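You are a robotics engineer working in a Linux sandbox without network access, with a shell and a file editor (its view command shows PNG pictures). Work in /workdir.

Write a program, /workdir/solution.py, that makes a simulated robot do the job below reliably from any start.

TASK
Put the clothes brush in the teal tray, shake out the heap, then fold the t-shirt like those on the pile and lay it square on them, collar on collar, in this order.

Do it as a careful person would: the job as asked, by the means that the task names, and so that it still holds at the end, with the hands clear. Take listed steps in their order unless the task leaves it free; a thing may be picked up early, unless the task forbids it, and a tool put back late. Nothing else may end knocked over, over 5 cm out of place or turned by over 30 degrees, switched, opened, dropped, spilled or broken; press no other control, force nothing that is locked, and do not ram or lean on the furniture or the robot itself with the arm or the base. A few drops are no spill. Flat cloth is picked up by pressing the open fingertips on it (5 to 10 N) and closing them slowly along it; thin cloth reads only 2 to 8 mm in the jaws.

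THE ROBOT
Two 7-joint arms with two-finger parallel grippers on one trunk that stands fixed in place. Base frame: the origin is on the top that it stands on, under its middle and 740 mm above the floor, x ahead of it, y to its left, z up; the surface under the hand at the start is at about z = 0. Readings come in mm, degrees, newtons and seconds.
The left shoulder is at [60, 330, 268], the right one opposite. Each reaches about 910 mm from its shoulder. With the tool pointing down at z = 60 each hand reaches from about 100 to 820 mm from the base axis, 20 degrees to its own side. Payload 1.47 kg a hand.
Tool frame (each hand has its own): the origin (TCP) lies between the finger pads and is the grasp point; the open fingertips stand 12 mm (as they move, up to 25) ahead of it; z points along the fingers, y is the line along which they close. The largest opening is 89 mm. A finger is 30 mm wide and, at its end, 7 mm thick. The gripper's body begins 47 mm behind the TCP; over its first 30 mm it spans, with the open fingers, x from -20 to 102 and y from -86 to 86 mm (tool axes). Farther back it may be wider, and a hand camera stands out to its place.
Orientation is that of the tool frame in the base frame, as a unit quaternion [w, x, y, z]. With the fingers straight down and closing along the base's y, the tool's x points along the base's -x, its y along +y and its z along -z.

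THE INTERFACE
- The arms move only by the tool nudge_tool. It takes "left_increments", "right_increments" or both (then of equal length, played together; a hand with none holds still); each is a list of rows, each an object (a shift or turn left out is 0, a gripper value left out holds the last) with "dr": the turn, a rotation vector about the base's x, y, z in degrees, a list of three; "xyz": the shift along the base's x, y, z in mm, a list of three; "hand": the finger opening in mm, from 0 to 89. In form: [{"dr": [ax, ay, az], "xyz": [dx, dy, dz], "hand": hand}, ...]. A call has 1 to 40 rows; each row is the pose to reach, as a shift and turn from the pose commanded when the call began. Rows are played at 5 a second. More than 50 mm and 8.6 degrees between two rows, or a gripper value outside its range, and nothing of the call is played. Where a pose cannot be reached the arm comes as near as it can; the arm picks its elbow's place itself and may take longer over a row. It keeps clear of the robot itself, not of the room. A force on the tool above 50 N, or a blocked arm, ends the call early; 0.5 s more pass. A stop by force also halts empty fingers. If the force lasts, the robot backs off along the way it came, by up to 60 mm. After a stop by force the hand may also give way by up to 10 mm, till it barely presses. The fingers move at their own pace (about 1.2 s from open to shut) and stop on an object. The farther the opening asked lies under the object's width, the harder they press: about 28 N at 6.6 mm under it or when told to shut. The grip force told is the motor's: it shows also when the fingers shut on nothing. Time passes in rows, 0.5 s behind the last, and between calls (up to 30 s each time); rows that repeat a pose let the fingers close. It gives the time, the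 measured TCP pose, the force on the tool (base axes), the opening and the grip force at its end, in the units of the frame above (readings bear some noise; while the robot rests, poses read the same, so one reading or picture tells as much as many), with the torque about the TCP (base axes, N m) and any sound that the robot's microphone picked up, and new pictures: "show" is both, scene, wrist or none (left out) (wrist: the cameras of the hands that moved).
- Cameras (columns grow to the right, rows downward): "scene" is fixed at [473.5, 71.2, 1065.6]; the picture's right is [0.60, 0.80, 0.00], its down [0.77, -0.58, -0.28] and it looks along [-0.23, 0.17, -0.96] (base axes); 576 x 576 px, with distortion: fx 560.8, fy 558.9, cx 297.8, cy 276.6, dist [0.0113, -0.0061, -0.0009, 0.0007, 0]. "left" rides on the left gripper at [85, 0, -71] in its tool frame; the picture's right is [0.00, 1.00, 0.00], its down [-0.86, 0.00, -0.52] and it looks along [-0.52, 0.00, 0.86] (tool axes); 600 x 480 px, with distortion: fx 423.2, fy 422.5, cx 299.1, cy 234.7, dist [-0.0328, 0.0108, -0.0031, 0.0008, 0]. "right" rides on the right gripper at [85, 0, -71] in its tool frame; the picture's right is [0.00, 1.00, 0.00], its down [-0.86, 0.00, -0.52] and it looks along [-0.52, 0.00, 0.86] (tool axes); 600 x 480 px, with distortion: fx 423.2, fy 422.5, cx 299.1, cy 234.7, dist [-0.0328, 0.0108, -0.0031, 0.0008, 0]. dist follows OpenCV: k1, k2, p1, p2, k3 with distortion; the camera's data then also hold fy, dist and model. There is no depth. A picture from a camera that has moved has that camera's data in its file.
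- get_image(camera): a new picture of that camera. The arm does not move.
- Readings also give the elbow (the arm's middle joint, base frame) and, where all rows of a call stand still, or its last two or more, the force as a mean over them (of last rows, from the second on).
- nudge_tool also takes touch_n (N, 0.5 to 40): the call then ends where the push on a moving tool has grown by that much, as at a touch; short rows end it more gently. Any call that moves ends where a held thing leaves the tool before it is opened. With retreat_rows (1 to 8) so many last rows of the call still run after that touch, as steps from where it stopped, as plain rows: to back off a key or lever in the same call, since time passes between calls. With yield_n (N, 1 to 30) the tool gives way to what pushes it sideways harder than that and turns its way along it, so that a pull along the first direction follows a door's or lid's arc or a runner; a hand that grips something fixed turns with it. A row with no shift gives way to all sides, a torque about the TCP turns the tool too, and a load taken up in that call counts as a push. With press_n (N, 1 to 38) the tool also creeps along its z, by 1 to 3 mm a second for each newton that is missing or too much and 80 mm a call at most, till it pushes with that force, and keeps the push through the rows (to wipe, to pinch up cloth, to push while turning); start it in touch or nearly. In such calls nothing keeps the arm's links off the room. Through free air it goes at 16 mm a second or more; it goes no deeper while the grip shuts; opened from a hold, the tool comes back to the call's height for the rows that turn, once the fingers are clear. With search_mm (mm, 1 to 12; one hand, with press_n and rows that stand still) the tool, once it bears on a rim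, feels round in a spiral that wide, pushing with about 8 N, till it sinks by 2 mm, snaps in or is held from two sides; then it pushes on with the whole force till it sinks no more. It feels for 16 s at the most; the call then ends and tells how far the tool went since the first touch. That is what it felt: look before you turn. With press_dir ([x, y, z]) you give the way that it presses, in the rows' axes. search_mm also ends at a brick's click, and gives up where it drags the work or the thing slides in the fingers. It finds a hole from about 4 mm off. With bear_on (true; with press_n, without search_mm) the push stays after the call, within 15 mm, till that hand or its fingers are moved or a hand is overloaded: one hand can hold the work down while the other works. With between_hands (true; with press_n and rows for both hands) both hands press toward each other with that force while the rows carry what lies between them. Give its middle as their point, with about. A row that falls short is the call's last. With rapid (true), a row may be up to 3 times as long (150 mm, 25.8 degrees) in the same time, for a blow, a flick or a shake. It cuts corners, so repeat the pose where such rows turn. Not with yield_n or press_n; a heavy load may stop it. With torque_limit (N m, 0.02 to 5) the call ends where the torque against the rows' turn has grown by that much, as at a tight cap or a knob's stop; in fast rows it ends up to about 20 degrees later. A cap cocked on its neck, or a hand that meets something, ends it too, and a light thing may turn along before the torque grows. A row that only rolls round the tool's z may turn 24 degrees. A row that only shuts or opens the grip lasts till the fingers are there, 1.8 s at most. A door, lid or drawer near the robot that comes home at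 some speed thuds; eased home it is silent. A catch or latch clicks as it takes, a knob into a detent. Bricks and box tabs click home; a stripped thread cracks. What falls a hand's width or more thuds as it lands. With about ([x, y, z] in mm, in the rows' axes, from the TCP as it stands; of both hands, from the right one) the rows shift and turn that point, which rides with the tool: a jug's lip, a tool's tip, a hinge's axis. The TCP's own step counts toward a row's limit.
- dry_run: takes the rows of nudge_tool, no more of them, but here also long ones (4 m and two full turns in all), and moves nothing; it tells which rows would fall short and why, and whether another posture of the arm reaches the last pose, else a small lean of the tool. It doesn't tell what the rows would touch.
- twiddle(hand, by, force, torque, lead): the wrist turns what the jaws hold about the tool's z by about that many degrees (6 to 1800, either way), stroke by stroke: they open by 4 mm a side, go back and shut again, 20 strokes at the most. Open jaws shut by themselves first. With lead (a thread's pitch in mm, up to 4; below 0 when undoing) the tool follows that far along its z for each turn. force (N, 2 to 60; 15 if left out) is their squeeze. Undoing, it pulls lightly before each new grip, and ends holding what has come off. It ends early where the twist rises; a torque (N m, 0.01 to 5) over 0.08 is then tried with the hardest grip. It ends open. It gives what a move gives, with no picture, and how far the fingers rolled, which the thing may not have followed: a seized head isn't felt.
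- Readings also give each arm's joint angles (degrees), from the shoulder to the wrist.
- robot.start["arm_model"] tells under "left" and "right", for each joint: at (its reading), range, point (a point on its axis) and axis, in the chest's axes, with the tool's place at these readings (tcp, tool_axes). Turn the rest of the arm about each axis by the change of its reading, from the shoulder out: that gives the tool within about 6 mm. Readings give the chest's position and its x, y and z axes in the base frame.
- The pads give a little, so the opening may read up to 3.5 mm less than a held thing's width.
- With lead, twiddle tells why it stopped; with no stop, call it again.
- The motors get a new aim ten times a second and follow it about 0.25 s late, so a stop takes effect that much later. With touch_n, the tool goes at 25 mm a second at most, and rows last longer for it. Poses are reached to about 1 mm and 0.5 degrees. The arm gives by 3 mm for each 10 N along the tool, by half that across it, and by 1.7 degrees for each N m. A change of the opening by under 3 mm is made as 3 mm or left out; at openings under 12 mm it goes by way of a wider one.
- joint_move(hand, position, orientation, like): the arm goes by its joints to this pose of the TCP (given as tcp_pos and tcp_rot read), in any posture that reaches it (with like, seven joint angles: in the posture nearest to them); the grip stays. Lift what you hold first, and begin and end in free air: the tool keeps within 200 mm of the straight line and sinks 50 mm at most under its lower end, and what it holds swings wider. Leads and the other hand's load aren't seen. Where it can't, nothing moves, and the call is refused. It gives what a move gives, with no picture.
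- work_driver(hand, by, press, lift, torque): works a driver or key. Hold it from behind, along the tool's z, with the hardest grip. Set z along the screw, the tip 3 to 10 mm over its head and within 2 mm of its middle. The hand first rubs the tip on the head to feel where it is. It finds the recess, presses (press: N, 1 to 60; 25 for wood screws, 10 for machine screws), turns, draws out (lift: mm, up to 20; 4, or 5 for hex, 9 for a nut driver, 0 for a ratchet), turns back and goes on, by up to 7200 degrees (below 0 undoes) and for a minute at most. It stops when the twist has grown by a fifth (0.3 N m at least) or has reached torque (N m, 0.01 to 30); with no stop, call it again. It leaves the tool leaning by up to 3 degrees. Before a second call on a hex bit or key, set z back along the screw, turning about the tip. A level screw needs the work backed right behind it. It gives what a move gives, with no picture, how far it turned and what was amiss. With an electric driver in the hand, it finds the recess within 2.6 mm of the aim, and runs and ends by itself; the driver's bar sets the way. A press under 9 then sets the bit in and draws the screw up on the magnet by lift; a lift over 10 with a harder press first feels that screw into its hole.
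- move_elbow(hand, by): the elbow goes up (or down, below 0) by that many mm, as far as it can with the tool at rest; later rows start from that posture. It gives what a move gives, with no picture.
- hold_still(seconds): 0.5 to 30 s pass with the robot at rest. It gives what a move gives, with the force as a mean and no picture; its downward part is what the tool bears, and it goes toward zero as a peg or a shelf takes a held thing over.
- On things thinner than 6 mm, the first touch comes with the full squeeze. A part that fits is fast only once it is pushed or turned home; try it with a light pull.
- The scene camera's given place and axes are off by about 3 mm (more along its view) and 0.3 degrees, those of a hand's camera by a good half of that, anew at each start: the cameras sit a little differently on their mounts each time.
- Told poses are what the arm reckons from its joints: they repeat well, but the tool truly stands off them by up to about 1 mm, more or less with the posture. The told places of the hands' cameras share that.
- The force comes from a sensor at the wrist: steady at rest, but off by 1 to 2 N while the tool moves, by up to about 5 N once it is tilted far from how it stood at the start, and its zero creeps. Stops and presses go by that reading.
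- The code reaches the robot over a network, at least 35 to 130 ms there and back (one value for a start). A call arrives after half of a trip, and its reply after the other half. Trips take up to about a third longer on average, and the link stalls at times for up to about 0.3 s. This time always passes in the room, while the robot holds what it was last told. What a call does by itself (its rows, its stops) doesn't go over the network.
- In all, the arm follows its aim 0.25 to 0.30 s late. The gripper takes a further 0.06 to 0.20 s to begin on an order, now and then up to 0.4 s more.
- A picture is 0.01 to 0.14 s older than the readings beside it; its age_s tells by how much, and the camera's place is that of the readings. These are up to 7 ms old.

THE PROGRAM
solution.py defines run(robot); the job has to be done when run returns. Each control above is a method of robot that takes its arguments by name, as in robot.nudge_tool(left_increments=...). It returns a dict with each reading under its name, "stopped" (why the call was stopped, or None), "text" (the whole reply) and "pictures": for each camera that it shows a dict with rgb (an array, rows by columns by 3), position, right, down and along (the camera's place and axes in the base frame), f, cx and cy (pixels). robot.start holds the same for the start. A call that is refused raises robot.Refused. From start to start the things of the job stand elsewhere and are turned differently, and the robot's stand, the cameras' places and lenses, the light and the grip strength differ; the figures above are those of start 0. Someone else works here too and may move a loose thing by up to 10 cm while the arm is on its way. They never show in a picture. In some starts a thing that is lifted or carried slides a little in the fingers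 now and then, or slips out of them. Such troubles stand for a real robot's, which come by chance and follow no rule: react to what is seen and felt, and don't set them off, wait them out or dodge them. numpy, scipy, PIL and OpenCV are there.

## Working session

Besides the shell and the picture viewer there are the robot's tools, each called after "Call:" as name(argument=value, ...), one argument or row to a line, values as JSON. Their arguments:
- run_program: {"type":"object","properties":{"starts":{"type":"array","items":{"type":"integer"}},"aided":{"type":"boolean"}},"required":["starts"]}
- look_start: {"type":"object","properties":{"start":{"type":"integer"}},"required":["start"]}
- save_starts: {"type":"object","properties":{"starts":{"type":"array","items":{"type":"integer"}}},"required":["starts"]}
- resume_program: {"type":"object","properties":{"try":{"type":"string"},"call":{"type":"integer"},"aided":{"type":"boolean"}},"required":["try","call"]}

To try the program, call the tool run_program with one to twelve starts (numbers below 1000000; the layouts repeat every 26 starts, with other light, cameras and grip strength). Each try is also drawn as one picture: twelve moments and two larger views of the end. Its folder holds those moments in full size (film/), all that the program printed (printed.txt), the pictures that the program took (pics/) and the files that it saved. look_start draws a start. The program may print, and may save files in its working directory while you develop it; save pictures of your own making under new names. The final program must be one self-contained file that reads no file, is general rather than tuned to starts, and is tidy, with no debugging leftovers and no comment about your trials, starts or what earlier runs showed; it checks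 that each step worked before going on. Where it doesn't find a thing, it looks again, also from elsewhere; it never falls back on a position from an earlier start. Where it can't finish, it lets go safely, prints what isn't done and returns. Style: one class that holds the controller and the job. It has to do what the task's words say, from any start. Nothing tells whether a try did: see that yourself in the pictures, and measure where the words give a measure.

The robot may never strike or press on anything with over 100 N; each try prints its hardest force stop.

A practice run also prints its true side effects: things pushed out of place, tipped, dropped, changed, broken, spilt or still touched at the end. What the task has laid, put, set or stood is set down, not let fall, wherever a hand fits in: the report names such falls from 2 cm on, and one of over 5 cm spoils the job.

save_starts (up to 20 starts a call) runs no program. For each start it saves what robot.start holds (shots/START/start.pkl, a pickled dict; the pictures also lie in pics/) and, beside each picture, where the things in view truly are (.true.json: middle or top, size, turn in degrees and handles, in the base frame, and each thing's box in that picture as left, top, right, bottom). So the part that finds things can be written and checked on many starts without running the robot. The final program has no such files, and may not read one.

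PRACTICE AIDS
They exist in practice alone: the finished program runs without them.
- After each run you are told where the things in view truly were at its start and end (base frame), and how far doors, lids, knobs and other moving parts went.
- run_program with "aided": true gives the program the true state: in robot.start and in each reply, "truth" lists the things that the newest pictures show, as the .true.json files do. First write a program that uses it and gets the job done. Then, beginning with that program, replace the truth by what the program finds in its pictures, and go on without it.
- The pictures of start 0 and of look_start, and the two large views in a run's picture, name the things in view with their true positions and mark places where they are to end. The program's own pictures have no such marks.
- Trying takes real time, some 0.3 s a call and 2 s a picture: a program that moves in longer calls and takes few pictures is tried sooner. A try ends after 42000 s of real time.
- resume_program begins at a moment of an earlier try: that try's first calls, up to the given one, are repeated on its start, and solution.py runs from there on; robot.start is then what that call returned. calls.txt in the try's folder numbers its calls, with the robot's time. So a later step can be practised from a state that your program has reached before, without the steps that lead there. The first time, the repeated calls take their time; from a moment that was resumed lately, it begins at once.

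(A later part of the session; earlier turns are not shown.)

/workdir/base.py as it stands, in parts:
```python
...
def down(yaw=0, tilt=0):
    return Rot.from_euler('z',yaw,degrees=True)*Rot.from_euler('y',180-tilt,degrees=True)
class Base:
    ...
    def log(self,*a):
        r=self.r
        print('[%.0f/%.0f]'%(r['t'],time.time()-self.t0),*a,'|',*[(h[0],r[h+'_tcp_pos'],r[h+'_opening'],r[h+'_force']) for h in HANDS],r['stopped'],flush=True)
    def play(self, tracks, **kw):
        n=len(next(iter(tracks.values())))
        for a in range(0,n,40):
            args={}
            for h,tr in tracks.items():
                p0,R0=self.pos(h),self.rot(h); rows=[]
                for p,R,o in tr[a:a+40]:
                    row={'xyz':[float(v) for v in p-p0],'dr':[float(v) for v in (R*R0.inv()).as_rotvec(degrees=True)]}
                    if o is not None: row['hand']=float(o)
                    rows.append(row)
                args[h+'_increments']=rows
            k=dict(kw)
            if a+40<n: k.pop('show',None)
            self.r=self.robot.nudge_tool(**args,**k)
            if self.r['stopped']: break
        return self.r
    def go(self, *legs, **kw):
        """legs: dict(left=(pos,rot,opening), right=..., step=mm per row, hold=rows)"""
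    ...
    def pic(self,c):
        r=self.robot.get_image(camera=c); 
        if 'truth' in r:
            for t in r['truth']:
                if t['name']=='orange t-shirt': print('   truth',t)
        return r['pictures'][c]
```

View /workdir/tmp/a.png

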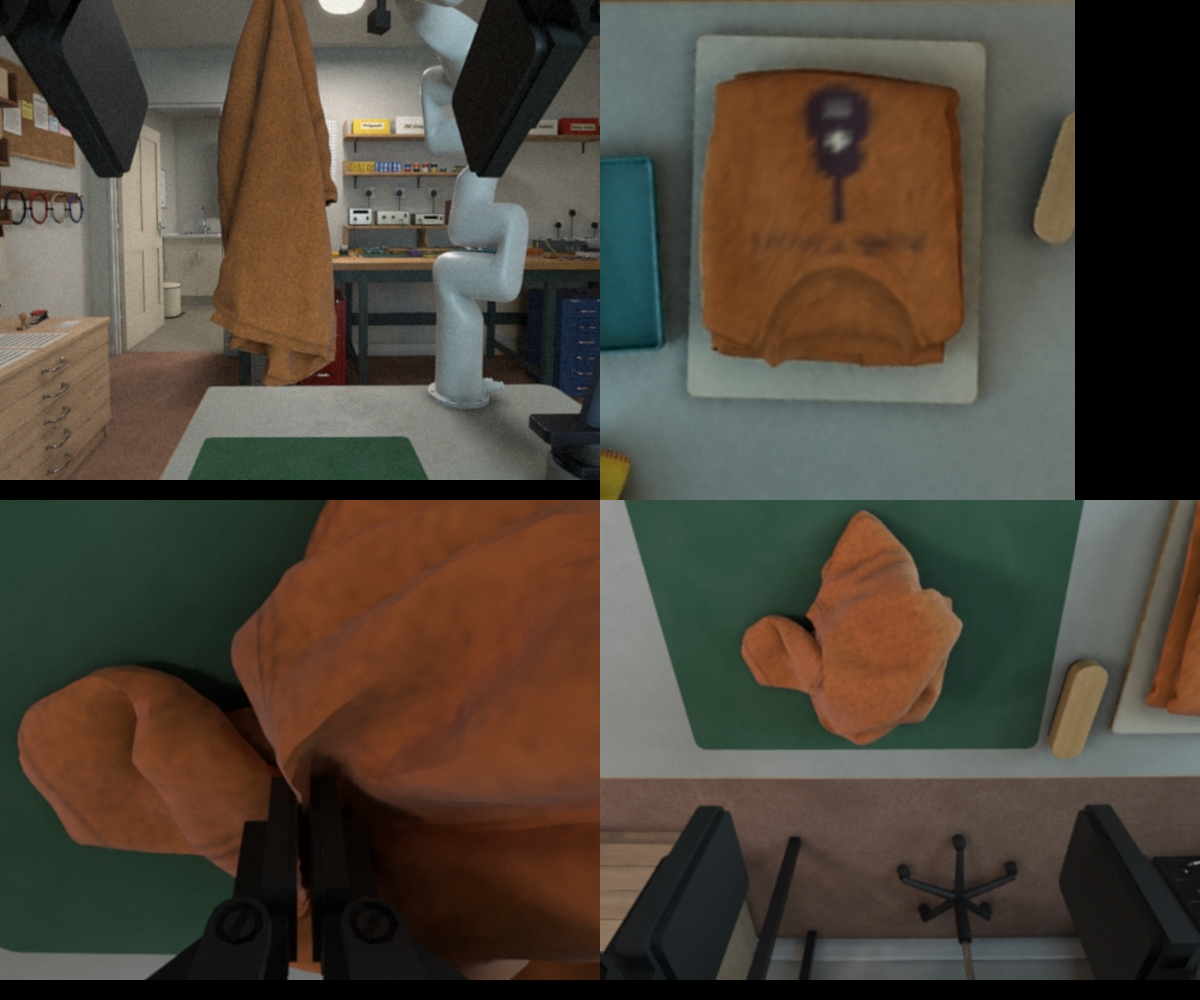

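```bash
cd /workdir
cat >> base.py <<'E'
def project(pic,P):
    d=np.asarray(P,float)-np.asarray(pic['position'],float)
    z=d@np.asarray(pic['along']); x=d@np.asarray(pic['right'])/z; y=d@np.asarray(pic['down'])/z
    k1,k2,p1,p2,k3=pic['dist']; r2=x*x+y*y; g=1+k1*r2+k2*r2*r2+k3*r2**3
    xd=x*g+2*p1*x*y+p2*(r2+2*x*x); yd=y*g+p1*(r2+2*y*y)+2*p2*x*y
    bad=(z<=1)|(r2>2.0)
    return np.stack([np.where(bad,-1e4,pic['f']*xd+pic['cx']),np.where(bad,-1e4,pic['fy']*yd+pic['cy'])],-1)
GX,GY=np.meshgrid(np.arange(600,80,-2.),np.arange(300,-380,-2.),indexing='ij')
def cloth_map(pic,z=8):
    uv=project(pic,np.stack([GX,GY,np.full_like(GX,z)],-1)).astype(np.float32)
    im=cv2.remap(pic['rgb'],uv[...,0],uv[...,1],cv2.INTER_LINEAR); f=cv2.GaussianBlur(im.astype(np.float32),(0,0),1)
    m=((f[...,0]-f[...,1])/(f[...,0]+f[...,1]+10)>0.15).astype(np.uint8)
    n,lab,st,_=cv2.connectedComponentsWithStats(m)
    return im,(lab==1+np.argmax(st[1:,4])) if n>1 else m>0
def tip(o): return 12+np.sqrt(55**2-((o-18)/2)**2)-42.04
def thing(r,name): return [t for t in r['truth'] if t['name']==name and 'centre' in t][0]
E
cat > exp.py <<'E'
def brush(j):
    b=thing(j.robot.start,'clothes brush'); j.go(dict(left=((350,400,330),down(0)),right=((350,-150,330),down(0))),show='both')
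    t=thing(j.r,'teal tray'); c=b['centre']; d=t['centre']
    j.go(dict(left=((c[0],c[1],120),down(b['yaw']-90),60)),dict(left=((c[0],c[1],36),),step=25),dict(left=(None,None,25)))
    j.log('brush')
    j.go(dict(left=((c[0],c[1],140),)),dict(left=((d[0],d[1],140),down(t['yaw']-90))),dict(left=((d[0],d[1],60),),step=30),dict(left=((d[0],d[1],41),),step=10),dict(left=(None,None,46)),dict(left=((d[0],d[1],200),)))
    j.log('tray')
def tail(j,h,sgn):
    j.go({h:((240,sgn*130,380),down(0,-15),89)})
    im,m=cloth_map(j.pic(h)); j.pic('scene')
    s=np.where(m,sgn*GY,-1e4); i=np.unravel_index(s.argmax(),s.shape); p=np.array([GX[i],GY[i]])
    near=m&(np.hypot(GX-p[0],GY-p[1])<50); d=np.array([GX[near].mean(),GY[near].mean()])-p; d/=np.linalg.norm(d)
    print('tail',p,d); return p,d
def pinch(j,h,p,d,mode):
    yaw=(np.degrees(np.arctan2(d[1],d[0]))-90+90)%180-90
    if h=='left': yaw=yaw if yaw>-25 else yaw+180
    else: yaw=yaw if yaw<25 else yaw-180
    yaw=float(np.clip((np.degrees(np.arctan2(d[1],d[0])))%180-90,-25,25))
    o=50; c=p+d*15; z=tip(o)
    j.go({h:((*c,100),down(yaw),o)},{h:((*c,z+12),),'step':25},{h:((*c,z+1),),'step':6}); j.log('down')
    if mode%2==0:
        j.go({h:((*c,tip(20)-1),None,0)},show='wrist'); 
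    else:
        j.r=robot_.nudge_tool(**{h+'_increments':[{'hand':v} for v in (50,50,42,34,26,18,10,0)]},press_n=7,show='wrist')
    j.log('closed')
def run(robot):
    global robot_; robot_=robot
    mode=[0,2,3,7].index(int(os.getcwd().split('start')[-1]))
    j=Base(robot); brush(j)
    j.go(dict(right=((440,15,200),down(0),70), left=((300,350,380),down(0))),dict(right=((440,15,45),),step=30),dict(right=(None,None,0))); j.log('grab')
    j.go(dict(right=((400,60,400),)),dict(right=((380,120,700),down(20,45))),dict(right=((380,100,560),)),dict(right=((380,-220,260),down(0)))); j.log('lay')
    p,d=tail(j,'left',1); pinch(j,'left',p,d,mode)
    j.go(dict(left=((380,100,300),),right=((380,-200,300),None,60))); j.log('up')
    j.go(dict(left=((380,-100,780),down(-30,50)),right=((280,-380,380),)),show='both'); j.log('hang')
    j.go(dict(left=((380,-150,660),)),dict(left=((380,240,280),down(0)))); j.log('lay')
    p,d=tail(j,'right',-1); pinch(j,'right',p,d,mode)
    j.go(dict(left=((380,220,400),),right=((380,-250,300),)),dict(left=((400,260,600),down(0,30)),right=((400,-300,600),down(0,30))),show='both'); j.log('diag')
    j.pic('scene')
E
cat base.py exp.py > solution.py
```

```text
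(no output)
```

Call:
run_program(
  starts=[0,2,3,7],
  aided=true,
)

```text
start 0: the program crashed; ended at 25 s after 8 calls; force stops 0; side effects: tj shirt is still touched; picture: runs/004_start0/film.png
truly, at the start (base frame, mm): clothes brush middle [487.0, 251.0, 15.0], turned 73.0 degrees; teal tray top [361.0, 646.0, 4.0], turned 85.0 degrees; orange t-shirt middle [438.0, 11.0, 37.0], its own corners (two of the hem, then the upper outer ends) [[521.0, 2.0, 2.0], [430.0, -15.0, 2.0], [420.0, 113.0, 1.0], [495.0, -63.0, 1.0]], the middle of its top edge [342.0, 75.0, 2.0], 17% lying open; folded orange t-shirt middle [374.0, 460.0, 40.0], turned 91.0 degrees; folded orange t-shirt middle [377.0, 456.0, 19.0], turned 88.0 degrees; shirt board middle [377.0, 458.0, 5.0], turned 90.0 degrees; teal tray middle [361.0, 646.0, 10.0], turned 85.0 degrees; yellow duster middle [118.0, 658.0, 22.0], its own corners [[-4.0, 639.0, 21.0], [58.0, 664.0, 0.0], [226.0, 642.0, 2.0], [251.0, 664.0, 25.0]], 20% lying open
truly, at the end (base frame, mm): clothes brush middle [360.0, 646.0, 19.0], turned 85.0 degrees; teal tray top [361.0, 646.0, 4.0], turned 85.0 degrees; orange t-shirt middle [420.0, 117.0, 570.0], its own corners (two of the hem, then the upper outer ends) [[468.0, 170.0, 512.0], [447.0, 102.0, 565.0], [382.0, 171.0, 500.0], [488.0, 156.0, 432.0]], the middle of its top edge [372.0, 118.0, 441.0], 11% lying open
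.1, [0.2, 0.4, 0.1]) ('r', [350.2, -149.8, 329.7], 88.7, [-0.1, 0.0, 0.2]) None
[19/266] grab | ('l', [300.3, 350.3, 379.7], 46.1, [0.3, 0.2, -0.4]) ('r', [440.7, 17.3, 46.8], 14.0, [0.3, 1.0, 4.2]) None
[23/507] lay | ('l', [300.3, 350.3, 379.7], 46.1, [0.1, 0.3, -0.5]) ('r', [381.9, 106.3, 648.9], 13.7, [0.4, -0.1, -0.3]) None
   truth {'name': 'orange t-shirt', 'centre': [420.0, 117.0, 570.0], 'corners': [[480.0, 193.0, 526.0], [348.0, 163.0, 552.0], [367.0, 66.0, 618.0], [507.0, 58.0, 446.0]], 'top_z': 676.0, 'own_corners': [[468.0, 171.0, 512.0], [447.0, 102.0, 565.0], [382.0, 171.0, 500.0], [488.0, 156.0, 432.0]], 'lies_open': 0.11, 'neck': [372.0, 119.0, 441.0]}
   truth {'name': 'orange t-shirt', 'centre': [420.0, 117.0, 570.0], 'corners': [[480.0, 193.0, 526.0], [348.0, 163.0, 552.0], [367.0, 66.0, 618.0], [507.0, 58.0, 446.0]], 'top_z': 676.0, 'own_corners': [[468.0, 170.0, 512.0], [447.0, 102.0, 565.0], [382.0, 171.0, 500.0], [488.0, 156.0, 432.0]], 'lies_open': 0.11, 'neck': [372.0, 118.0, 441.0]}
solution.py:84: RuntimeWarning: Mean of empty slice.
  near=m&(np.hypot(GX-p[0],GY-p[1])<50); d=np.array([GX[near].mean(),GY[near].mean()])-p; d/=np.linalg.norm(d)
  ret = ret.dtype.type(ret / rcount)
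tail [600. 300.] [nan nan]
Traceback (most recent call last):
  File "solution.py", line 104, in run
    p,d=tail(j,'left',1); pinch(j,'left',p,d,mode)
                          ~~~~~^^^^^^^^^^^^^^^^^^^
  File "solution.py", line 92, in pinch
    j.go({h:((*c,100),down(yaw),o)},{h:((*c,z+12),),'step':25},{h:((*c,z+1),),'step':6}); j.log('down')
                      ~~~~^^^^^
  File "solution.py", line 8, in down
    return Rot.from_euler('z',yaw,degrees=True)*Rot.from_euler('y',180-tilt,degrees=True)
           ~~~~~~~~~~~~~~~~~~~~~~~~~~~~~~~~~~~~^~~~~~~~~~~~~~~~~~~~~~~~~~~~~~~~~~~~~~~~~~
  File "scipy/spatial/transform/_rotation.pyx", line 2692, in scipy.spatial.transform._rotation.Rotation.__mul__
  File "scipy/spatial/transform/_rotation.pyx", line 870, in scipy.spatial.transform._rotation.Rotation.__init__
ValueError: Found zero norm quaternions in `quat`.

start 2: the program crashed; ended at 25 s after 8 calls; force stops 0; side effects: tj shirt is still touched; picture: runs/004_start2/film.png
truly, at the start (base frame, mm): clothes brush middle [510.0, 261.0, 15.0], turned 85.0 degrees; teal tray top [432.0, 641.0, 4.0], turned 110.0 degrees; orange t-shirt middle [441.0, 43.0, 38.0], its own corners (two of the hem, then the upper outer ends) [[417.0, 99.0, 4.0], [460.0, 57.0, 2.0], [427.0, -77.0, 1.0], [371.0, 48.0, 1.0]], the middle of its top edge [438.0, 18.0, 68.0], 16% lying open; folded orange t-shirt middle [392.0, 434.0, 40.0], turned 91.0 degrees; folded orange t-shirt middle [395.0, 430.0, 19.0], turned 89.0 degrees; shirt board middle [395.0, 433.0, 5.0], turned 90.0 degrees; teal tray middle [432.0, 641.0, 10.0], turned 110.0 degrees; yellow duster middle [118.0, 658.0, 22.0], its own corners [[-4.0, 639.0, 21.0], [58.0, 664.0, 0.0], [226.0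, 642.0, 2.0], [251.0, 664.0, 25.0]], 20% lying open
truly, at the end (base frame, mm): clothes brush middle [432.0, 641.0, 19.0], turned 110.0 degrees; teal tray top [432.0, 641.0, 4.0], turned 110.0 degrees; orange t-shirt middle [412.0, 121.0, 554.0], its own corners (two of the hem, then the upper outer ends) [[405.0, 112.0, 368.0], [420.0, 99.0, 448.0], [425.0, 71.0, 550.0], [416.0, 89.0, 517.0]], the middle of its top edge [380.0, 111.0, 635.0], 11% lying open
 45.8, [-0.1, -0.2, 0.1]) ('r', [350.2, -149.8, 329.9], 88.9, [0.0, 0.0, 0.3]) None
[18/240] grab | ('l', [300.1, 350.1, 380.7], 45.8, [-0.1, -0.1, 0.2]) ('r', [440.4, 15.7, 47.4], 13.3, [-1.2, 0.0, 5.9]) None
[22/417] lay | ('l', [300.2, 350.1, 380.7], 45.8, [0.0, -0.2, 0.2]) ('r', [382.3, 108.2, 643.0], 12.2, [-0.2, 0.0, -0.8]) None
   truth {'name': 'orange t-shirt', 'centre': [412.0, 121.0, 554.0], 'corners': [[453.0, 188.0, 546.0], [359.0, 185.0, 568.0], [354.0, 63.0, 504.0], [482.0, 80.0, 413.0]], 'top_z': 676.0, 'own_corners': [[404.0, 112.0, 368.0], [420.0, 99.0, 448.0], [425.0, 71.0, 550.0], [415.0, 90.0, 517.0]], 'lies_open': 0.11, 'neck': [380.0, 111.0, 635.0]}
   truth {'name': 'orange t-shirt', 'centre': [412.0, 121.0, 554.0], 'corners': [[453.0, 188.0, 546.0], [359.0, 185.0, 568.0], [354.0, 63.0, 505.0], [482.0, 80.0, 413.0]], 'top_z': 676.0, 'own_corners': [[405.0, 112.0, 368.0], [420.0, 99.0, 448.0], [425.0, 71.0, 550.0], [416.0, 89.0, 517.0]], 'lies_open': 0.11, 'neck': [380.0, 111.0, 635.0]}
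solution.py:84: RuntimeWarning: Mean of empty slice.
  near=m&(np.hypot(GX-p[0],GY-p[1])<50); d=np.array([GX[near].mean(),GY[near].mean()])-p; d/=np.linalg.norm(d)
  ret = ret.dtype.type(ret / rcount)
tail [600. 300.] [nan nan]
Traceback (most recent call last):
  File "solution.py", line 104, in run
    p,d=tail(j,'left',1); pinch(j,'left',p,d,mode)
                          ~~~~~^^^^^^^^^^^^^^^^^^^
  File "solution.py", line 92, in pinch
    j.go({h:((*c,100),down(yaw),o)},{h:((*c,z+12),),'step':25},{h:((*c,z+1),),'step':6}); j.log('down')
                      ~~~~^^^^^
  File "solution.py", line 8, in down
    return Rot.from_euler('z',yaw,degrees=True)*Rot.from_euler('y',180-tilt,degrees=True)
           ~~~~~~~~~~~~~~~~~~~~~~~~~~~~~~~~~~~~^~~~~~~~~~~~~~~~~~~~~~~~~~~~~~~~~~~~~~~~~~
  File "scipy/spatial/transform/_rotation.pyx", line 2692, in scipy.spatial.transform._rotation.Rotation.__mul__
  File "scipy/spatial/transform/_rotation.pyx", line 870, in scipy.spatial.transform._rotation.Rotation.__init__
ValueError: Found zero norm quaternions in `quat`.

start 3: the program crashed; ended at 24 s after 8 calls; force stops 0; side effects: tj shirt is still touched; picture: runs/004_start3/film.png
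truly, at the start (base frame, mm): clothes brush middle [479.0, 255.0, 15.0], turned 69.0 degrees; teal tray top [428.0, 647.0, 4.0], turned 85.0 degrees; orange t-shirt middle [432.0, 29.0, 37.0], its own corners (two of the hem, then the upper outer ends) [[349.0, 38.0, 2.0], [440.0, 55.0, 2.0], [450.0, -73.0, 1.0], [375.0, 103.0, 1.0]], the middle of its top edge [528.0, -35.0, 2.0], 17% lying open; folded orange t-shirt middle [348.0, 448.0, 40.0], turned 97.0 degrees; folded orange t-shirt middle [347.0, 440.0, 19.0], turned 94.0 degrees; shirt board middle [350.0, 447.0, 5.0], turned 96.0 degrees; teal tray middle [428.0, 647.0, 10.0], turned 85.0 degrees
truly, at the end (base frame, mm): clothes brush middle [428.0, 647.0, 19.0], turned 85.0 degrees; teal tray top [428.0, 647.0, 4.0], turned 85.0 degrees; orange t-shirt middle [391.0, 110.0, 565.0], its own corners (two of the hem, then the upper outer ends) [[368.0, 44.0, 465.0], [408.0, 123.0, 559.0], [432.0, 56.0, 585.0], [331.0, 116.0, 357.0]], the middle of its top edge [480.0, 60.0, 543.0], 11% lying open
00.1], 46.0, [-0.5, -0.1, 0.0]) ('r', [349.9, -149.5, 330.0], 88.8, [0.1, 0.1, 0.0]) None
[18/214] grab | ('l', [300.2, 350.4, 379.5], 46.0, [-0.1, 0.1, 0.0]) ('r', [441.3, 16.1, 47.6], 17.6, [0.6, 1.1, 4.5]) None
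[22/425] lay | ('l', [300.2, 350.4, 379.4], 46.0, [0.0, 0.1, 0.0]) ('r', [381.8, 107.9, 645.9], 16.4, [0.2, 0.2, -1.0]) None
   truth {'name': 'orange t-shirt', 'centre': [391.0, 110.0, 565.0], 'corners': [[387.0, 173.0, 596.0], [289.0, 81.0, 451.0], [452.0, 39.0, 579.0], [484.0, 84.0, 499.0]], 'top_z': 675.0, 'own_corners': [[368.0, 44.0, 465.0], [408.0, 123.0, 559.0], [432.0, 56.0, 585.0], [332.0, 116.0, 357.0]], 'lies_open': 0.11, 'neck': [480.0, 60.0, 543.0]}
   truth {'name': 'orange t-shirt', 'centre': [391.0, 110.0, 565.0], 'corners': [[387.0, 173.0, 596.0], [288.0, 81.0, 451.0], [452.0, 39.0, 579.0], [484.0, 84.0, 499.0]], 'top_z': 675.0, 'own_corners': [[368.0, 44.0, 465.0], [408.0, 123.0, 559.0], [432.0, 56.0, 585.0], [332.0, 116.0, 357.0]], 'lies_open': 0.11, 'neck': [480.0, 60.0, 543.0]}
solution.py:84: RuntimeWarning: Mean of empty slice.
  near=m&(np.hypot(GX-p[0],GY-p[1])<50); d=np.array([GX[near].mean(),GY[near].mean()])-p; d/=np.linalg.norm(d)
  ret = ret.dtype.type(ret / rcount)
tail [600. 300.] [nan nan]
Traceback (most recent call last):
  File "solution.py", line 104, in run
    p,d=tail(j,'left',1); pinch(j,'left',p,d,mode)
                          ~~~~~^^^^^^^^^^^^^^^^^^^
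  File "solution.py", line 92, in pinch
    j.go({h:((*c,100),down(yaw),o)},{h:((*c,z+12),),'step':25},{h:((*c,z+1),),'step':6}); j.log('down')
                      ~~~~^^^^^
  File "solution.py", line 8, in down
    return Rot.from_euler('z',yaw,degrees=True)*Rot.from_euler('y',180-tilt,degrees=True)
           ~~~~~~~~~~~~~~~~~~~~~~~~~~~~~~~~~~~~^~~~~~~~~~~~~~~~~~~~~~~~~~~~~~~~~~~~~~~~~~
  File "scipy/spatial/transform/_rotation.pyx", line 2692, in scipy.spatial.transform._rotation.Rotation.__mul__
  File "scipy/spatial/transform/_rotation.pyx", line 870, in scipy.spatial.transform._rotation.Rotation.__init__
ValueError: Found zero norm quaternions in `quat`.

start 7: the program crashed; ended at 24 s after 8 calls; force stops 0; side effects: tj shirt is still touched; picture: runs/004_start7/film.png
truly, at the start (base frame, mm): clothes brush middle [484.0, 288.0, 15.0], turned 88.0 degrees; teal tray top [449.0, 650.0, 4.0], turned 88.0 degrees; orange t-shirt middle [429.0, -3.0, 38.0], its own corners (two of the hem, then the upper outer ends) [[453.0, -59.0, 4.0], [410.0, -17.0, 2.0], [443.0, 117.0, 1.0], [499.0, -8.0, 1.0]], the middle of its top edge [432.0, 22.0, 68.0], 16% lying open; folded orange t-shirt middle [345.0, 461.0, 40.0], turned 89.0 degrees; folded orange t-shirt middle [348.0, 459.0, 19.0], turned 87.0 degrees; shirt board middle [348.0, 460.0, 5.0], turned 88.0 degrees; teal tray middle [449.0, 650.0, 10.0], turned 88.0 degrees; yellow duster middle [118.0, 658.0, 22.0], its own corners [[-4.0, 639.0, 21.0], [58.0, 664.0, 0.0], [226.0, 642.0, 2.0], [251.0, 664.0, 25.0]], 20% lying open
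truly, at the end (base frame, mm): clothes brush middle [531.0, 274.0, 15.0], turned 82.0 degrees; teal tray top [449.0, 650.0, 4.0], turned 88.0 degrees; orange t-shirt middle [413.0, 117.0, 583.0], its own corners (two of the hem, then the upper outer ends) [[468.0, 172.0, 428.0], [453.0, 129.0, 509.0], [433.0, 174.0, 574.0], [458.0, 154.0, 583.0]], the middle of its top edge [377.0, 110.0, 655.0], 10% lying open
0, [-0.1, 0.2, 0.3]) ('r', [349.4, -149.6, 329.9], 88.8, [-0.1, 0.0, 0.4]) None
[18/231] grab | ('l', [299.4, 350.3, 380.0], 46.0, [-0.2, 0.1, -0.1]) ('r', [441.4, 15.3, 48.0], 15.6, [0.5, -0.3, 5.7]) None
[22/444] lay | ('l', [299.4, 350.3, 379.9], 46.0, [-0.1, 0.1, 0.0]) ('r', [380.9, 110.1, 652.9], 14.4, [1.1, 1.1, 0.9]) None
   truth {'name': 'orange t-shirt', 'centre': [413.0, 117.0, 583.0], 'corners': [[481.0, 188.0, 613.0], [317.0, 113.0, 619.0], [412.0, 48.0, 570.0], [491.0, 136.0, 633.0]], 'top_z': 679.0, 'own_corners': [[468.0, 173.0, 428.0], [453.0, 129.0, 509.0], [433.0, 174.0, 574.0], [458.0, 154.0, 583.0]], 'lies_open': 0.1, 'neck': [377.0, 110.0, 655.0]}
   truth {'name': 'orange t-shirt', 'centre': [413.0, 117.0, 583.0], 'corners': [[481.0, 188.0, 613.0], [317.0, 113.0, 619.0], [412.0, 48.0, 570.0], [491.0, 135.0, 633.0]], 'top_z': 679.0, 'own_corners': [[468.0, 172.0, 428.0], [453.0, 129.0, 509.0], [433.0, 174.0, 574.0], [458.0, 154.0, 583.0]], 'lies_open': 0.1, 'neck': [377.0, 110.0, 655.0]}
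solution.py:84: RuntimeWarning: Mean of empty slice.
  near=m&(np.hypot(GX-p[0],GY-p[1])<50); d=np.array([GX[near].mean(),GY[near].mean()])-p; d/=np.linalg.norm(d)
  ret = ret.dtype.type(ret / rcount)
tail [600. 300.] [nan nan]
Traceback (most recent call last):
  File "solution.py", line 104, in run
    p,d=tail(j,'left',1); pinch(j,'left',p,d,mode)
                          ~~~~~^^^^^^^^^^^^^^^^^^^
  File "solution.py", line 92, in pinch
    j.go({h:((*c,100),down(yaw),o)},{h:((*c,z+12),),'step':25},{h:((*c,z+1),),'step':6}); j.log('down')
                      ~~~~^^^^^
  File "solution.py", line 8, in down
    return Rot.from_euler('z',yaw,degrees=True)*Rot.from_euler('y',180-tilt,degrees=True)
           ~~~~~~~~~~~~~~~~~~~~~~~~~~~~~~~~~~~~^~~~~~~~~~~~~~~~~~~~~~~~~~~~~~~~~~~~~~~~~~
  File "scipy/spatial/transform/_rotation.pyx", line 2692, in scipy.spatial.transform._rotation.Rotation.__mul__
  File "scipy/spatial/transform/_rotation.pyx", line 870, in scipy.spatial.transform._rotation.Rotation.__init__
ValueError: Found zero norm quaternions in `quat`.
```

```bash
cd /workdir; for s in 0 2 3 7; do stat -c '%y %n' runs/004_start$s/solution.py runs/004_start$s/printed.txt; cat runs/004_start$s/calls.txt | tr '\n' ';'; echo; grep '^\[' runs/004_start$s/printed.txt | cut -c1-200; done
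```

```text
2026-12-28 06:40:29.601200293 +0000 runs/004_start0/solution.py
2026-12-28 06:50:33.210366692 +0000 runs/004_start0/printed.txt
1 2.4 s nudge_tool;2 6.9 s nudge_tool;3 12.5 s nudge_tool;4 18.8 s nudge_tool;5 23.1 s nudge_tool;6 24.9 s nudge_tool;7 25.0 s get_image;8 25.1 s get_image;
[7/26] brush | ('l', [486.9, 250.8, 36.0], 34.0, [-0.2, 0.1, -0.3]) ('r', [350.2, -149.9, 329.7], 88.7, [-0.2, 0.0, 0.2]) None
[12/48] tray | ('l', [360.4, 646.1, 200.2], 46.1, [0.2, 0.4, 0.1]) ('r', [350.2, -149.8, 329.7], 88.7, [-0.1, 0.0, 0.2]) None
[19/266] grab | ('l', [300.3, 350.3, 379.7], 46.1, [0.3, 0.2, -0.4]) ('r', [440.7, 17.3, 46.8], 14.0, [0.3, 1.0, 4.2]) None
[23/507] lay | ('l', [300.3, 350.3, 379.7], 46.1, [0.1, 0.3, -0.5]) ('r', [381.9, 106.3, 648.9], 13.7, [0.4, -0.1, -0.3]) None
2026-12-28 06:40:33.750125868 +0000 runs/004_start2/solution.py
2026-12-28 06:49:36.798369226 +0000 runs/004_start2/printed.txt
1 2.0 s nudge_tool;2 6.7 s nudge_tool;3 12.2 s nudge_tool;4 18.3 s nudge_tool;5 22.1 s nudge_tool;6 24.6 s nudge_tool;7 24.7 s get_image;8 24.8 s get_image;
[7/24] brush | ('l', [510.3, 261.6, 35.9], 33.9, [-0.1, 0.1, 0.5]) ('r', [350.1, -150.1, 329.9], 88.9, [-0.2, -0.1, 0.5]) None
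[12/46] tray | ('l', [432.0, 640.5, 199.4], 45.8, [-0.1, -0.2, 0.1]) ('r', [350.2, -149.8, 329.9], 88.9, [0.0, 0.0, 0.3]) None
[18/240] grab | ('l', [300.1, 350.1, 380.7], 45.8, [-0.1, -0.1, 0.2]) ('r', [440.4, 15.7, 47.4], 13.3, [-1.2, 0.0, 5.9]) None
[22/417] lay | ('l', [300.2, 350.1, 380.7], 45.8, [0.0, -0.2, 0.2]) ('r', [382.3, 108.2, 643.0], 12.2, [-0.2, 0.0, -0.8]) None
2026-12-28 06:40:31.224904550 +0000 runs/004_start3/solution.py
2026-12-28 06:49:25.410369737 +0000 runs/004_start3/printed.txt
1 2.5 s nudge_tool;2 6.8 s nudge_tool;3 12.3 s nudge_tool;4 18.0 s nudge_tool;5 22.1 s nudge_tool;6 23.9 s nudge_tool;7 24.1 s get_image;8 24.2 s get_image;
[7/24] brush | ('l', [478.6, 254.5, 35.9], 34.0, [-0.1, 0.0, 0.0]) ('r', [349.9, -149.6, 330.0], 88.8, [0.1, 0.2, -0.1]) None
[12/45] tray | ('l', [427.6, 647.3, 200.1], 46.0, [-0.5, -0.1, 0.0]) ('r', [349.9, -149.5, 330.0], 88.8, [0.1, 0.1, 0.0]) None
[18/214] grab | ('l', [300.2, 350.4, 379.5], 46.0, [-0.1, 0.1, 0.0]) ('r', [441.3, 16.1, 47.6], 17.6, [0.6, 1.1, 4.5]) None
[22/425] lay | ('l', [300.2, 350.4, 379.4], 46.0, [0.0, 0.1, 0.0]) ('r', [381.8, 107.9, 645.9], 16.4, [0.2, 0.2, -1.0]) None
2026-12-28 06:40:31.095449980 +0000 runs/004_start7/solution.py
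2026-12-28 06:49:59.662368199 +0000 runs/004_start7/printed.txt
1 1.6 s nudge_tool;2 6.1 s nudge_tool;3 11.7 s nudge_tool;4 17.7 s nudge_tool;5 21.8 s nudge_tool;6 24.1 s nudge_tool;7 24.2 s get_image;8 24.3 s get_image;
[6/25] brush | ('l', [485.0, 288.5, 37.1], 27.6, [0.6, 0.5, 4.3]) ('r', [349.3, -149.5, 329.9], 88.8, [0.0, -0.1, 0.2]) None
[12/41] tray | ('l', [448.7, 649.2, 199.4], 46.0, [-0.1, 0.2, 0.3]) ('r', [349.4, -149.6, 329.9], 88.8, [-0.1, 0.0, 0.4]) None
[18/231] grab | ('l', [299.4, 350.3, 380.0], 46.0, [-0.2, 0.1, -0.1]) ('r', [441.4, 15.3, 48.0], 15.6, [0.5, -0.3, 5.7]) None
[22/444] lay | ('l', [299.4, 350.3, 379.9], 46.0, [-0.1, 0.1, 0.0]) ('r', [380.9, 110.1, 652.9], 14.4, [1.1, 1.1, 0.9]) None
```

```bash
cd /workdir
cat > kin.py <<'E'
"""offline arm model (development only)"""
import numpy as np, pickle
from scipy.spatial.transform import Rotation as Rot
def rv(a,t):
    K=np.array([[0,-a[2],a[1]],[a[2],0,-a[0]],[-a[1],a[0],0]]); return np.eye(3)+np.sin(t)*K+(1-np.cos(t))*K@K
class Arm:
    def __init__(s,m):
        s.at=np.radians(m['at']); s.lo,s.hi=np.radians(m['range']).T; s.P=np.array(m['point'])+[0,0,268]
        s.A=np.array(m['axis']); s.A/=np.linalg.norm(s.A,axis=1)[:,None]; s.tcp=np.array(m['tcp'])+[0,0,268]; s.R0=Rot.from_matrix(np.array(m['tool_axes']).T).as_matrix(); s.q=s.at.copy()
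    def fk(s,q):
        R=np.eye(3); t=np.zeros(3); ps=[];ax=[]
        for i in range(7):
            ps.append(R@s.P[i]+t); ax.append(R@s.A[i]); M=rv(s.A[i],q[i]-s.at[i]); t=t+R@(s.P[i]-M@s.P[i]); R=R@M
        return R@s.tcp+t,R@s.R0,np.array(ps),np.array(ax)
    def ik(s,p,R,it=30):
        q=s.q.copy()
        for k in range(it):
            x,M,ps,ax=s.fk(q); e=np.r_[p-x,200*Rot.from_matrix(R@M.T).as_rotvec()]
            if np.linalg.norm(e)<0.3 and k>1: break
            J=np.r_[np.cross(ax,x-ps).T,200*ax.T]; Ji=J.T@np.linalg.inv(J@J.T+25*np.eye(6))
            n=np.zeros(7); n[2]=-0.3*q[2]
            dq=Ji@e+(np.eye(7)-Ji@J)@n*(k<4); dq*=min(1,0.3/(np.abs(dq).max()+1e-9)); q=np.clip(q+dq,s.lo,s.hi)
        s.q=q; x,M,ps,ax=s.fk(q); s.pts=np.r_[ps[[1,3,5,6]],[x-47*M[:,2]],[x]]; s.cam=x+M@[85,0,-71]
        return x,M,np.linalg.norm(p-x),np.degrees(Rot.from_matrix(R@M.T).magnitude())
def gap(a,b):
    def smp(arm):
        P=[];r=[]
        for i,rad in enumerate([65,55,50,50,22]):
            for t in np.linspace(0,1,7): P.append(arm.pts[i]*(1-t)+arm.pts[i+1]*t); r.append(rad)
        P.append(arm.cam); r.append(25); return np.array(P),np.array(r)
    A,ra=smp(a);B,rb=smp(b); return (np.linalg.norm(A[:,None]-B[None],axis=2)-ra[:,None]-rb[None]).min()
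E
cat > base.py <<'E'
import numpy as np, cv2, time, os, json
from scipy.spatial.transform import Rotation as Rot
HANDS=('left','right')
SHOULDER={'left':np.array([60.,330,268]),'right':np.array([60.,-330,268])}
def tip(o): return 12+np.sqrt(55**2-((o-18)/2)**2)-42.04
def attitude(yaw,lean):
    return Rot.from_rotvec([lean[1],-lean[0],0],degrees=True)*Rot.from_euler('yz',[180,yaw],degrees=True)
def wrist_reach(h,p,lean):
    z=Rot.from_rotvec([lean[1],-lean[0],0],degrees=True).apply([0,0,-1.]); w=p-247*z-SHOULDER[h]
    a=w@z; return np.hypot(a,np.linalg.norm(w-a*z)-76)
def reach_lean(h,p,limit=605):
    out=(p-SHOULDER[h])[:2]; out/=np.linalg.norm(out)
    for t in range(0,110,2):
        if wrist_reach(h,p,out*t)<limit: break
    return out*t
def project(pic,P):
    d=np.asarray(P,float)-np.asarray(pic['position'],float)
    z=d@np.asarray(pic['along']); x=d@np.asarray(pic['right'])/z; y=d@np.asarray(pic['down'])/z
    k1,k2,p1,p2,k3=pic['dist']; r2=x*x+y*y; g=1+k1*r2+k2*r2*r2+k3*r2**3
    xd=x*g+2*p1*x*y+p2*(r2+2*x*x); yd=y*g+p1*(r2+2*y*y)+2*p2*x*y
    bad=(z<=1)|(r2>2.0)
    return np.stack([np.where(bad,-1e4,pic['f']*xd+pic['cx']),np.where(bad,-1e4,pic['fy']*yd+pic['cy'])],-1)
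GX,GY=np.meshgrid(np.arange(598,80,-2.),np.arange(300,-378,-2.),indexing='ij')
def cloth_map(pics,z=8):
    M=np.zeros(GX.shape,np.uint8)
    for pic in pics:
        uv=project(pic,np.stack([GX,GY,np.full_like(GX,z)],-1)).astype(np.float32)
        im=cv2.remap(pic['rgb'],uv[...,0],uv[...,1],cv2.INTER_LINEAR); f=cv2.GaussianBlur(im.astype(np.float32),(0,0),1)
        M|=(((f[...,0]-f[...,1])/(f[...,0]+f[...,1]+10)>0.15)).astype(np.uint8)
    M=cv2.morphologyEx(M,cv2.MORPH_OPEN,np.ones((3,3),np.uint8))
    n,lab,st,_=cv2.connectedComponentsWithStats(M)
    return (lab==1+np.argmax(st[1:,4])) if n>1 else M>0
def thing(r,name):
    c=[t for t in r.get('truth',[]) if t['name']==name and 'centre' in t]; return c[0] if c else None
class Base:
    def __init__(self, robot):
        self.robot=robot; self.r=robot.start; self.t0=time.time(); self.f=open('log.txt','w'); self.calls=0; self.shirt=None
        self.aim={h:np.r_[self.pos(h),0,0,0] for h in HANDS}
        self.sent={h:(self.pos(h),self.rot(h)) for h in HANDS}
    def pos(self,h): return np.array(self.r[h+'_tcp_pos'],float)
    def rot(self,h):
        w,x,y,z=self.r[h+'_tcp_rot']; return Rot.from_quat([x,y,z,w])
    def log(self,*a):
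        r=self.r
        print('#%d [%.1f/%.0f]'%(self.calls,r['t'],time.time()-self.t0),*a,'|',*['%s %s o%.1f g%.0f F%s'%(h[0],np.round(r[h+'_tcp_pos'],1).tolist(),r[h+'_opening'],r[h+'_gripper_force'],r[h+'_force']) for h in HANDS],r['stopped'] or '',file=self.f,flush=True)
    def call(self,name,**kw):
        r=getattr(self.robot,name)(**kw); self.calls+=1
        with open('text.txt','a') as f: print('#',self.calls,name,'\n',r['text'],file=f)
        t=thing(r,'orange t-shirt')
        if t: self.shirt=t; print('   truth',self.calls,t['own_corners'],t['neck'],t['lies_open'],t['top_z'],file=self.f,flush=True)
        return r
    def resync(self,h):
        R=self.rot(h); z=R.apply([0,0,1.]); n=np.hypot(z[0],z[1]); lean=z[:2]/max(n,1e-9)*np.degrees(np.arctan2(n,-z[2]))
        x=(Rot.from_rotvec([lean[1],-lean[0],0],degrees=True).inv()*R).apply([-1.,0,0]); yaw=np.degrees(np.arctan2(x[1],x[0]))
        yaw+=360*np.round((self.aim[h][3]-yaw)/360); self.aim[h]=np.r_[self.pos(h),yaw,lean]; self.sent[h]=(self.pos(h),R)
    def go(self,*legs,**kw):
        """leg: dict(left=dict(p=,z=,yaw=,lean=,o=), right=..., step=, turn=, n=, hold=)"""
        hands=[h for h in HANDS if any(h in l for l in legs)]; cur={h:self.aim[h].copy() for h in hands}; tr={h:[] for h in hands}
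        for l in legs:
            n=l.get('n',1); goal={}
            for h in hands:
                g=l.get(h,{}); e=cur[h].copy()
                if 'p' in g: e[:len(g['p'])]=g['p']
                if 'z' in g: e[2]=g['z']
                if 'yaw' in g: e[3]=g['yaw']
                if 'p' in g or 'z' in g or 'lean' in g: e[4:]=g['lean'] if 'lean' in g else reach_lean(h,e[:3])
                goal[h]=e; d=e-cur[h]
                n=max(n,int(np.ceil(np.linalg.norm(d[:3])/l.get('step',48))),int(np.ceil(np.hypot(abs(d[3])+0.35*np.hypot(*d[4:])*(abs(d[3])>5),np.hypot(*d[4:]))/l.get('turn',20 if kw.get('rapid') else 8))))
            for h in hands:
                for i in range(1,n+1): tr[h].append((cur[h]+(goal[h]-cur[h])*i/n,l.get(h,{}).get('o') if i==1 else None))
                tr[h]+=[(goal[h],None)]*l.get('hold',0); cur[h]=goal[h]
        n=len(tr[hands[0]]); ok=True
        for a in range(0,n,40):
            args=dict(kw)
            if a+40<n: args.pop('show',None)
            for h in hands:
                p0,R0=self.sent[h]; rows=[]
                for e,o in tr[h][a:a+40]:
                    R=attitude(e[3],e[4:]); row={'xyz':(e[:3]-p0).tolist(),'dr':(R*R0.inv()).as_rotvec(degrees=True).tolist()}
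                    if o is not None: row['hand']=float(o)
                    rows.append(row)
                args[h+'_increments']=rows; self.aim[h]=e.copy(); self.sent[h]=(e[:3].copy(),R)
            self.r=self.call('nudge_tool',**args)
            for h in hands:
                off=np.linalg.norm(self.pos(h)-self.aim[h][:3])>8 or np.degrees((self.rot(h)*self.sent[h][1].inv()).magnitude())>4
                if off or self.r['stopped'] or 'press_n' in kw:
                    if off and 'press_n' not in kw and 'touch_n' not in kw: self.log('SHORT',h,self.aim[h].round(0)); ok=False
                    self.resync(h)
            if not ok or self.r['stopped']: return False
        return True
    def pic(self,c):
        return self.call('get_image',camera=c)['pictures'][c]
E
cat > fake.py <<'E'
"""kinematic stand-in for the robot: checks rows, reach and arm gaps (development only)"""
import numpy as np, pickle, json
from scipy.spatial.transform import Rotation as Rot
from kin import Arm, gap
class Fake:
    class Refused(Exception): pass
    def __init__(s,n=0,verbose=True):
        s.start=pickle.load(open(f'/workdir/shots/{n}/start.pkl','rb')); s.start['truth']=sum([json.load(open(f'/workdir/shots/{n}/pics/000_{c}.true.json'))['things'] for c in ('scene','left','right')],[])
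        s.arm={h:Arm(s.start['arm_model'][h]) for h in ('left','right')}; s.t=0; s.o={h:89. for h in s.arm}; s.n=0; s.verbose=verbose
        s.cmd={h:(np.array(s.start[h+'_tcp_pos']),np.diag([-1.,1,-1])) for h in s.arm}; s.now=dict(s.cmd)
        for h in s.arm: s.arm[h].ik(*s.cmd[h])
    def picture(s,c): return s.start['pictures'][c]
    def step(s,dt): pass
    def reply(s,cams=()):
        r=dict(s.start); r['t']=s.t; r['pictures']={c:s.picture(c) for c in cams}; r['text']=''
        for h in s.arm:
            p,R=s.now[h]; x,y,z,w=Rot.from_matrix(R).as_quat(); r[h+'_tcp_pos']=p.tolist(); r[h+'_tcp_rot']=[w,x,y,z]; r[h+'_opening']=max(s.o[h],3.5); r[h+'_joint angles']=np.degrees(s.arm[h].q).tolist()
        return r
    def get_image(s,camera): s.t+=.1; s.n+=1; return s.reply([camera])
    def hold_still(s,seconds): s.t+=seconds; s.n+=1; return s.reply()
    def nudge_tool(s,left_increments=None,right_increments=None,show=None,rapid=False,**kw):
        rows={h:r for h,r in (('left',left_increments),('right',right_increments)) if r}; s.n+=1; json.dumps(rows)
        n=len(next(iter(rows.values()))); assert 1<=n<=40 and all(len(r)==n for r in rows.values()); c0=dict(s.cmd); k=3 if rapid else 1; g=1e9
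        for i in range(n):
            dt=.2; short=False
            for h,r in rows.items():
                p=c0[h][0]+r[i].get('xyz',[0,0,0]); R=Rot.from_rotvec(r[i].get('dr',[0,0,0]),degrees=True).as_matrix()@c0[h][1]
                d=np.linalg.norm(p-s.cmd[h][0]); a=np.degrees(Rot.from_matrix(R@s.cmd[h][1].T).magnitude())
                assert d<=50*k and a<=8.6*k,(s.n,i,h,d,a)
                s.cmd[h]=(p,R); x,M,e,ea=s.arm[h].ik(p,R); s.now[h]=(x,M)
                if 'hand' in r[i]:
                    assert 0<=r[i]['hand']<=89
                    if d<.01 and a<.01: dt=max(dt,1.8 if r[i]['hand']==0 else .4+abs(r[i]['hand']-s.o[h])/74)
                    s.o[h]=r[i]['hand']
                if e>3 or ea>2: print('  call',s.n,'row',i,h,'SHORT',p.round(),round(e),round(ea),np.degrees(s.arm[h].q).round()); short=True; s.cmd[h]=(x,M)
            g=min(g,gap(s.arm['left'],s.arm['right'])); s.t+=dt; s.step(dt)
            if short: break
        if g<15 and s.verbose: print('  call',s.n,'arm gap',round(g))
        s.t+=.6; s.step(.6)
        return s.reply({None:[],'none':[],'both':['scene',*rows],'scene':['scene'],'wrist':list(rows)}[show])
E
python3 -c "
from base import *
for h,p in [('right',(380,0,700)),('right',(380,150,680)),('right',(560,250,30)),('right',(400,-300,600)),('right',(450,200,600)),('right',(450,0,550)),('right',(560,-300,400)),('right',(500,400,550)),('right',(250,380,80))]:
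    p=np.array(p,float); l=reach_lean(h,p); print(p,np.hypot(*l),wrist_reach(h,p,l))
"
```

```text
[380.   0. 700.] 44.00000000000001 603.8253231714369
[380. 150. 680.] 54.0 596.8239612479514
[560. 250.  30.] 22.000000000000004 603.9363933614704
[ 400. -300.  600.] 10.000000000000002 604.8888365271183
[450. 200. 600.] 50.0 602.8824886026193
[450.   0. 550.] 20.0 603.5453164308003
[ 560. -300.  400.] 0.0 569.3683543180824
[500. 400. 550.] 108.0 654.6580538578694
[250. 380.  80.] 14.0 602.4056246070186
```

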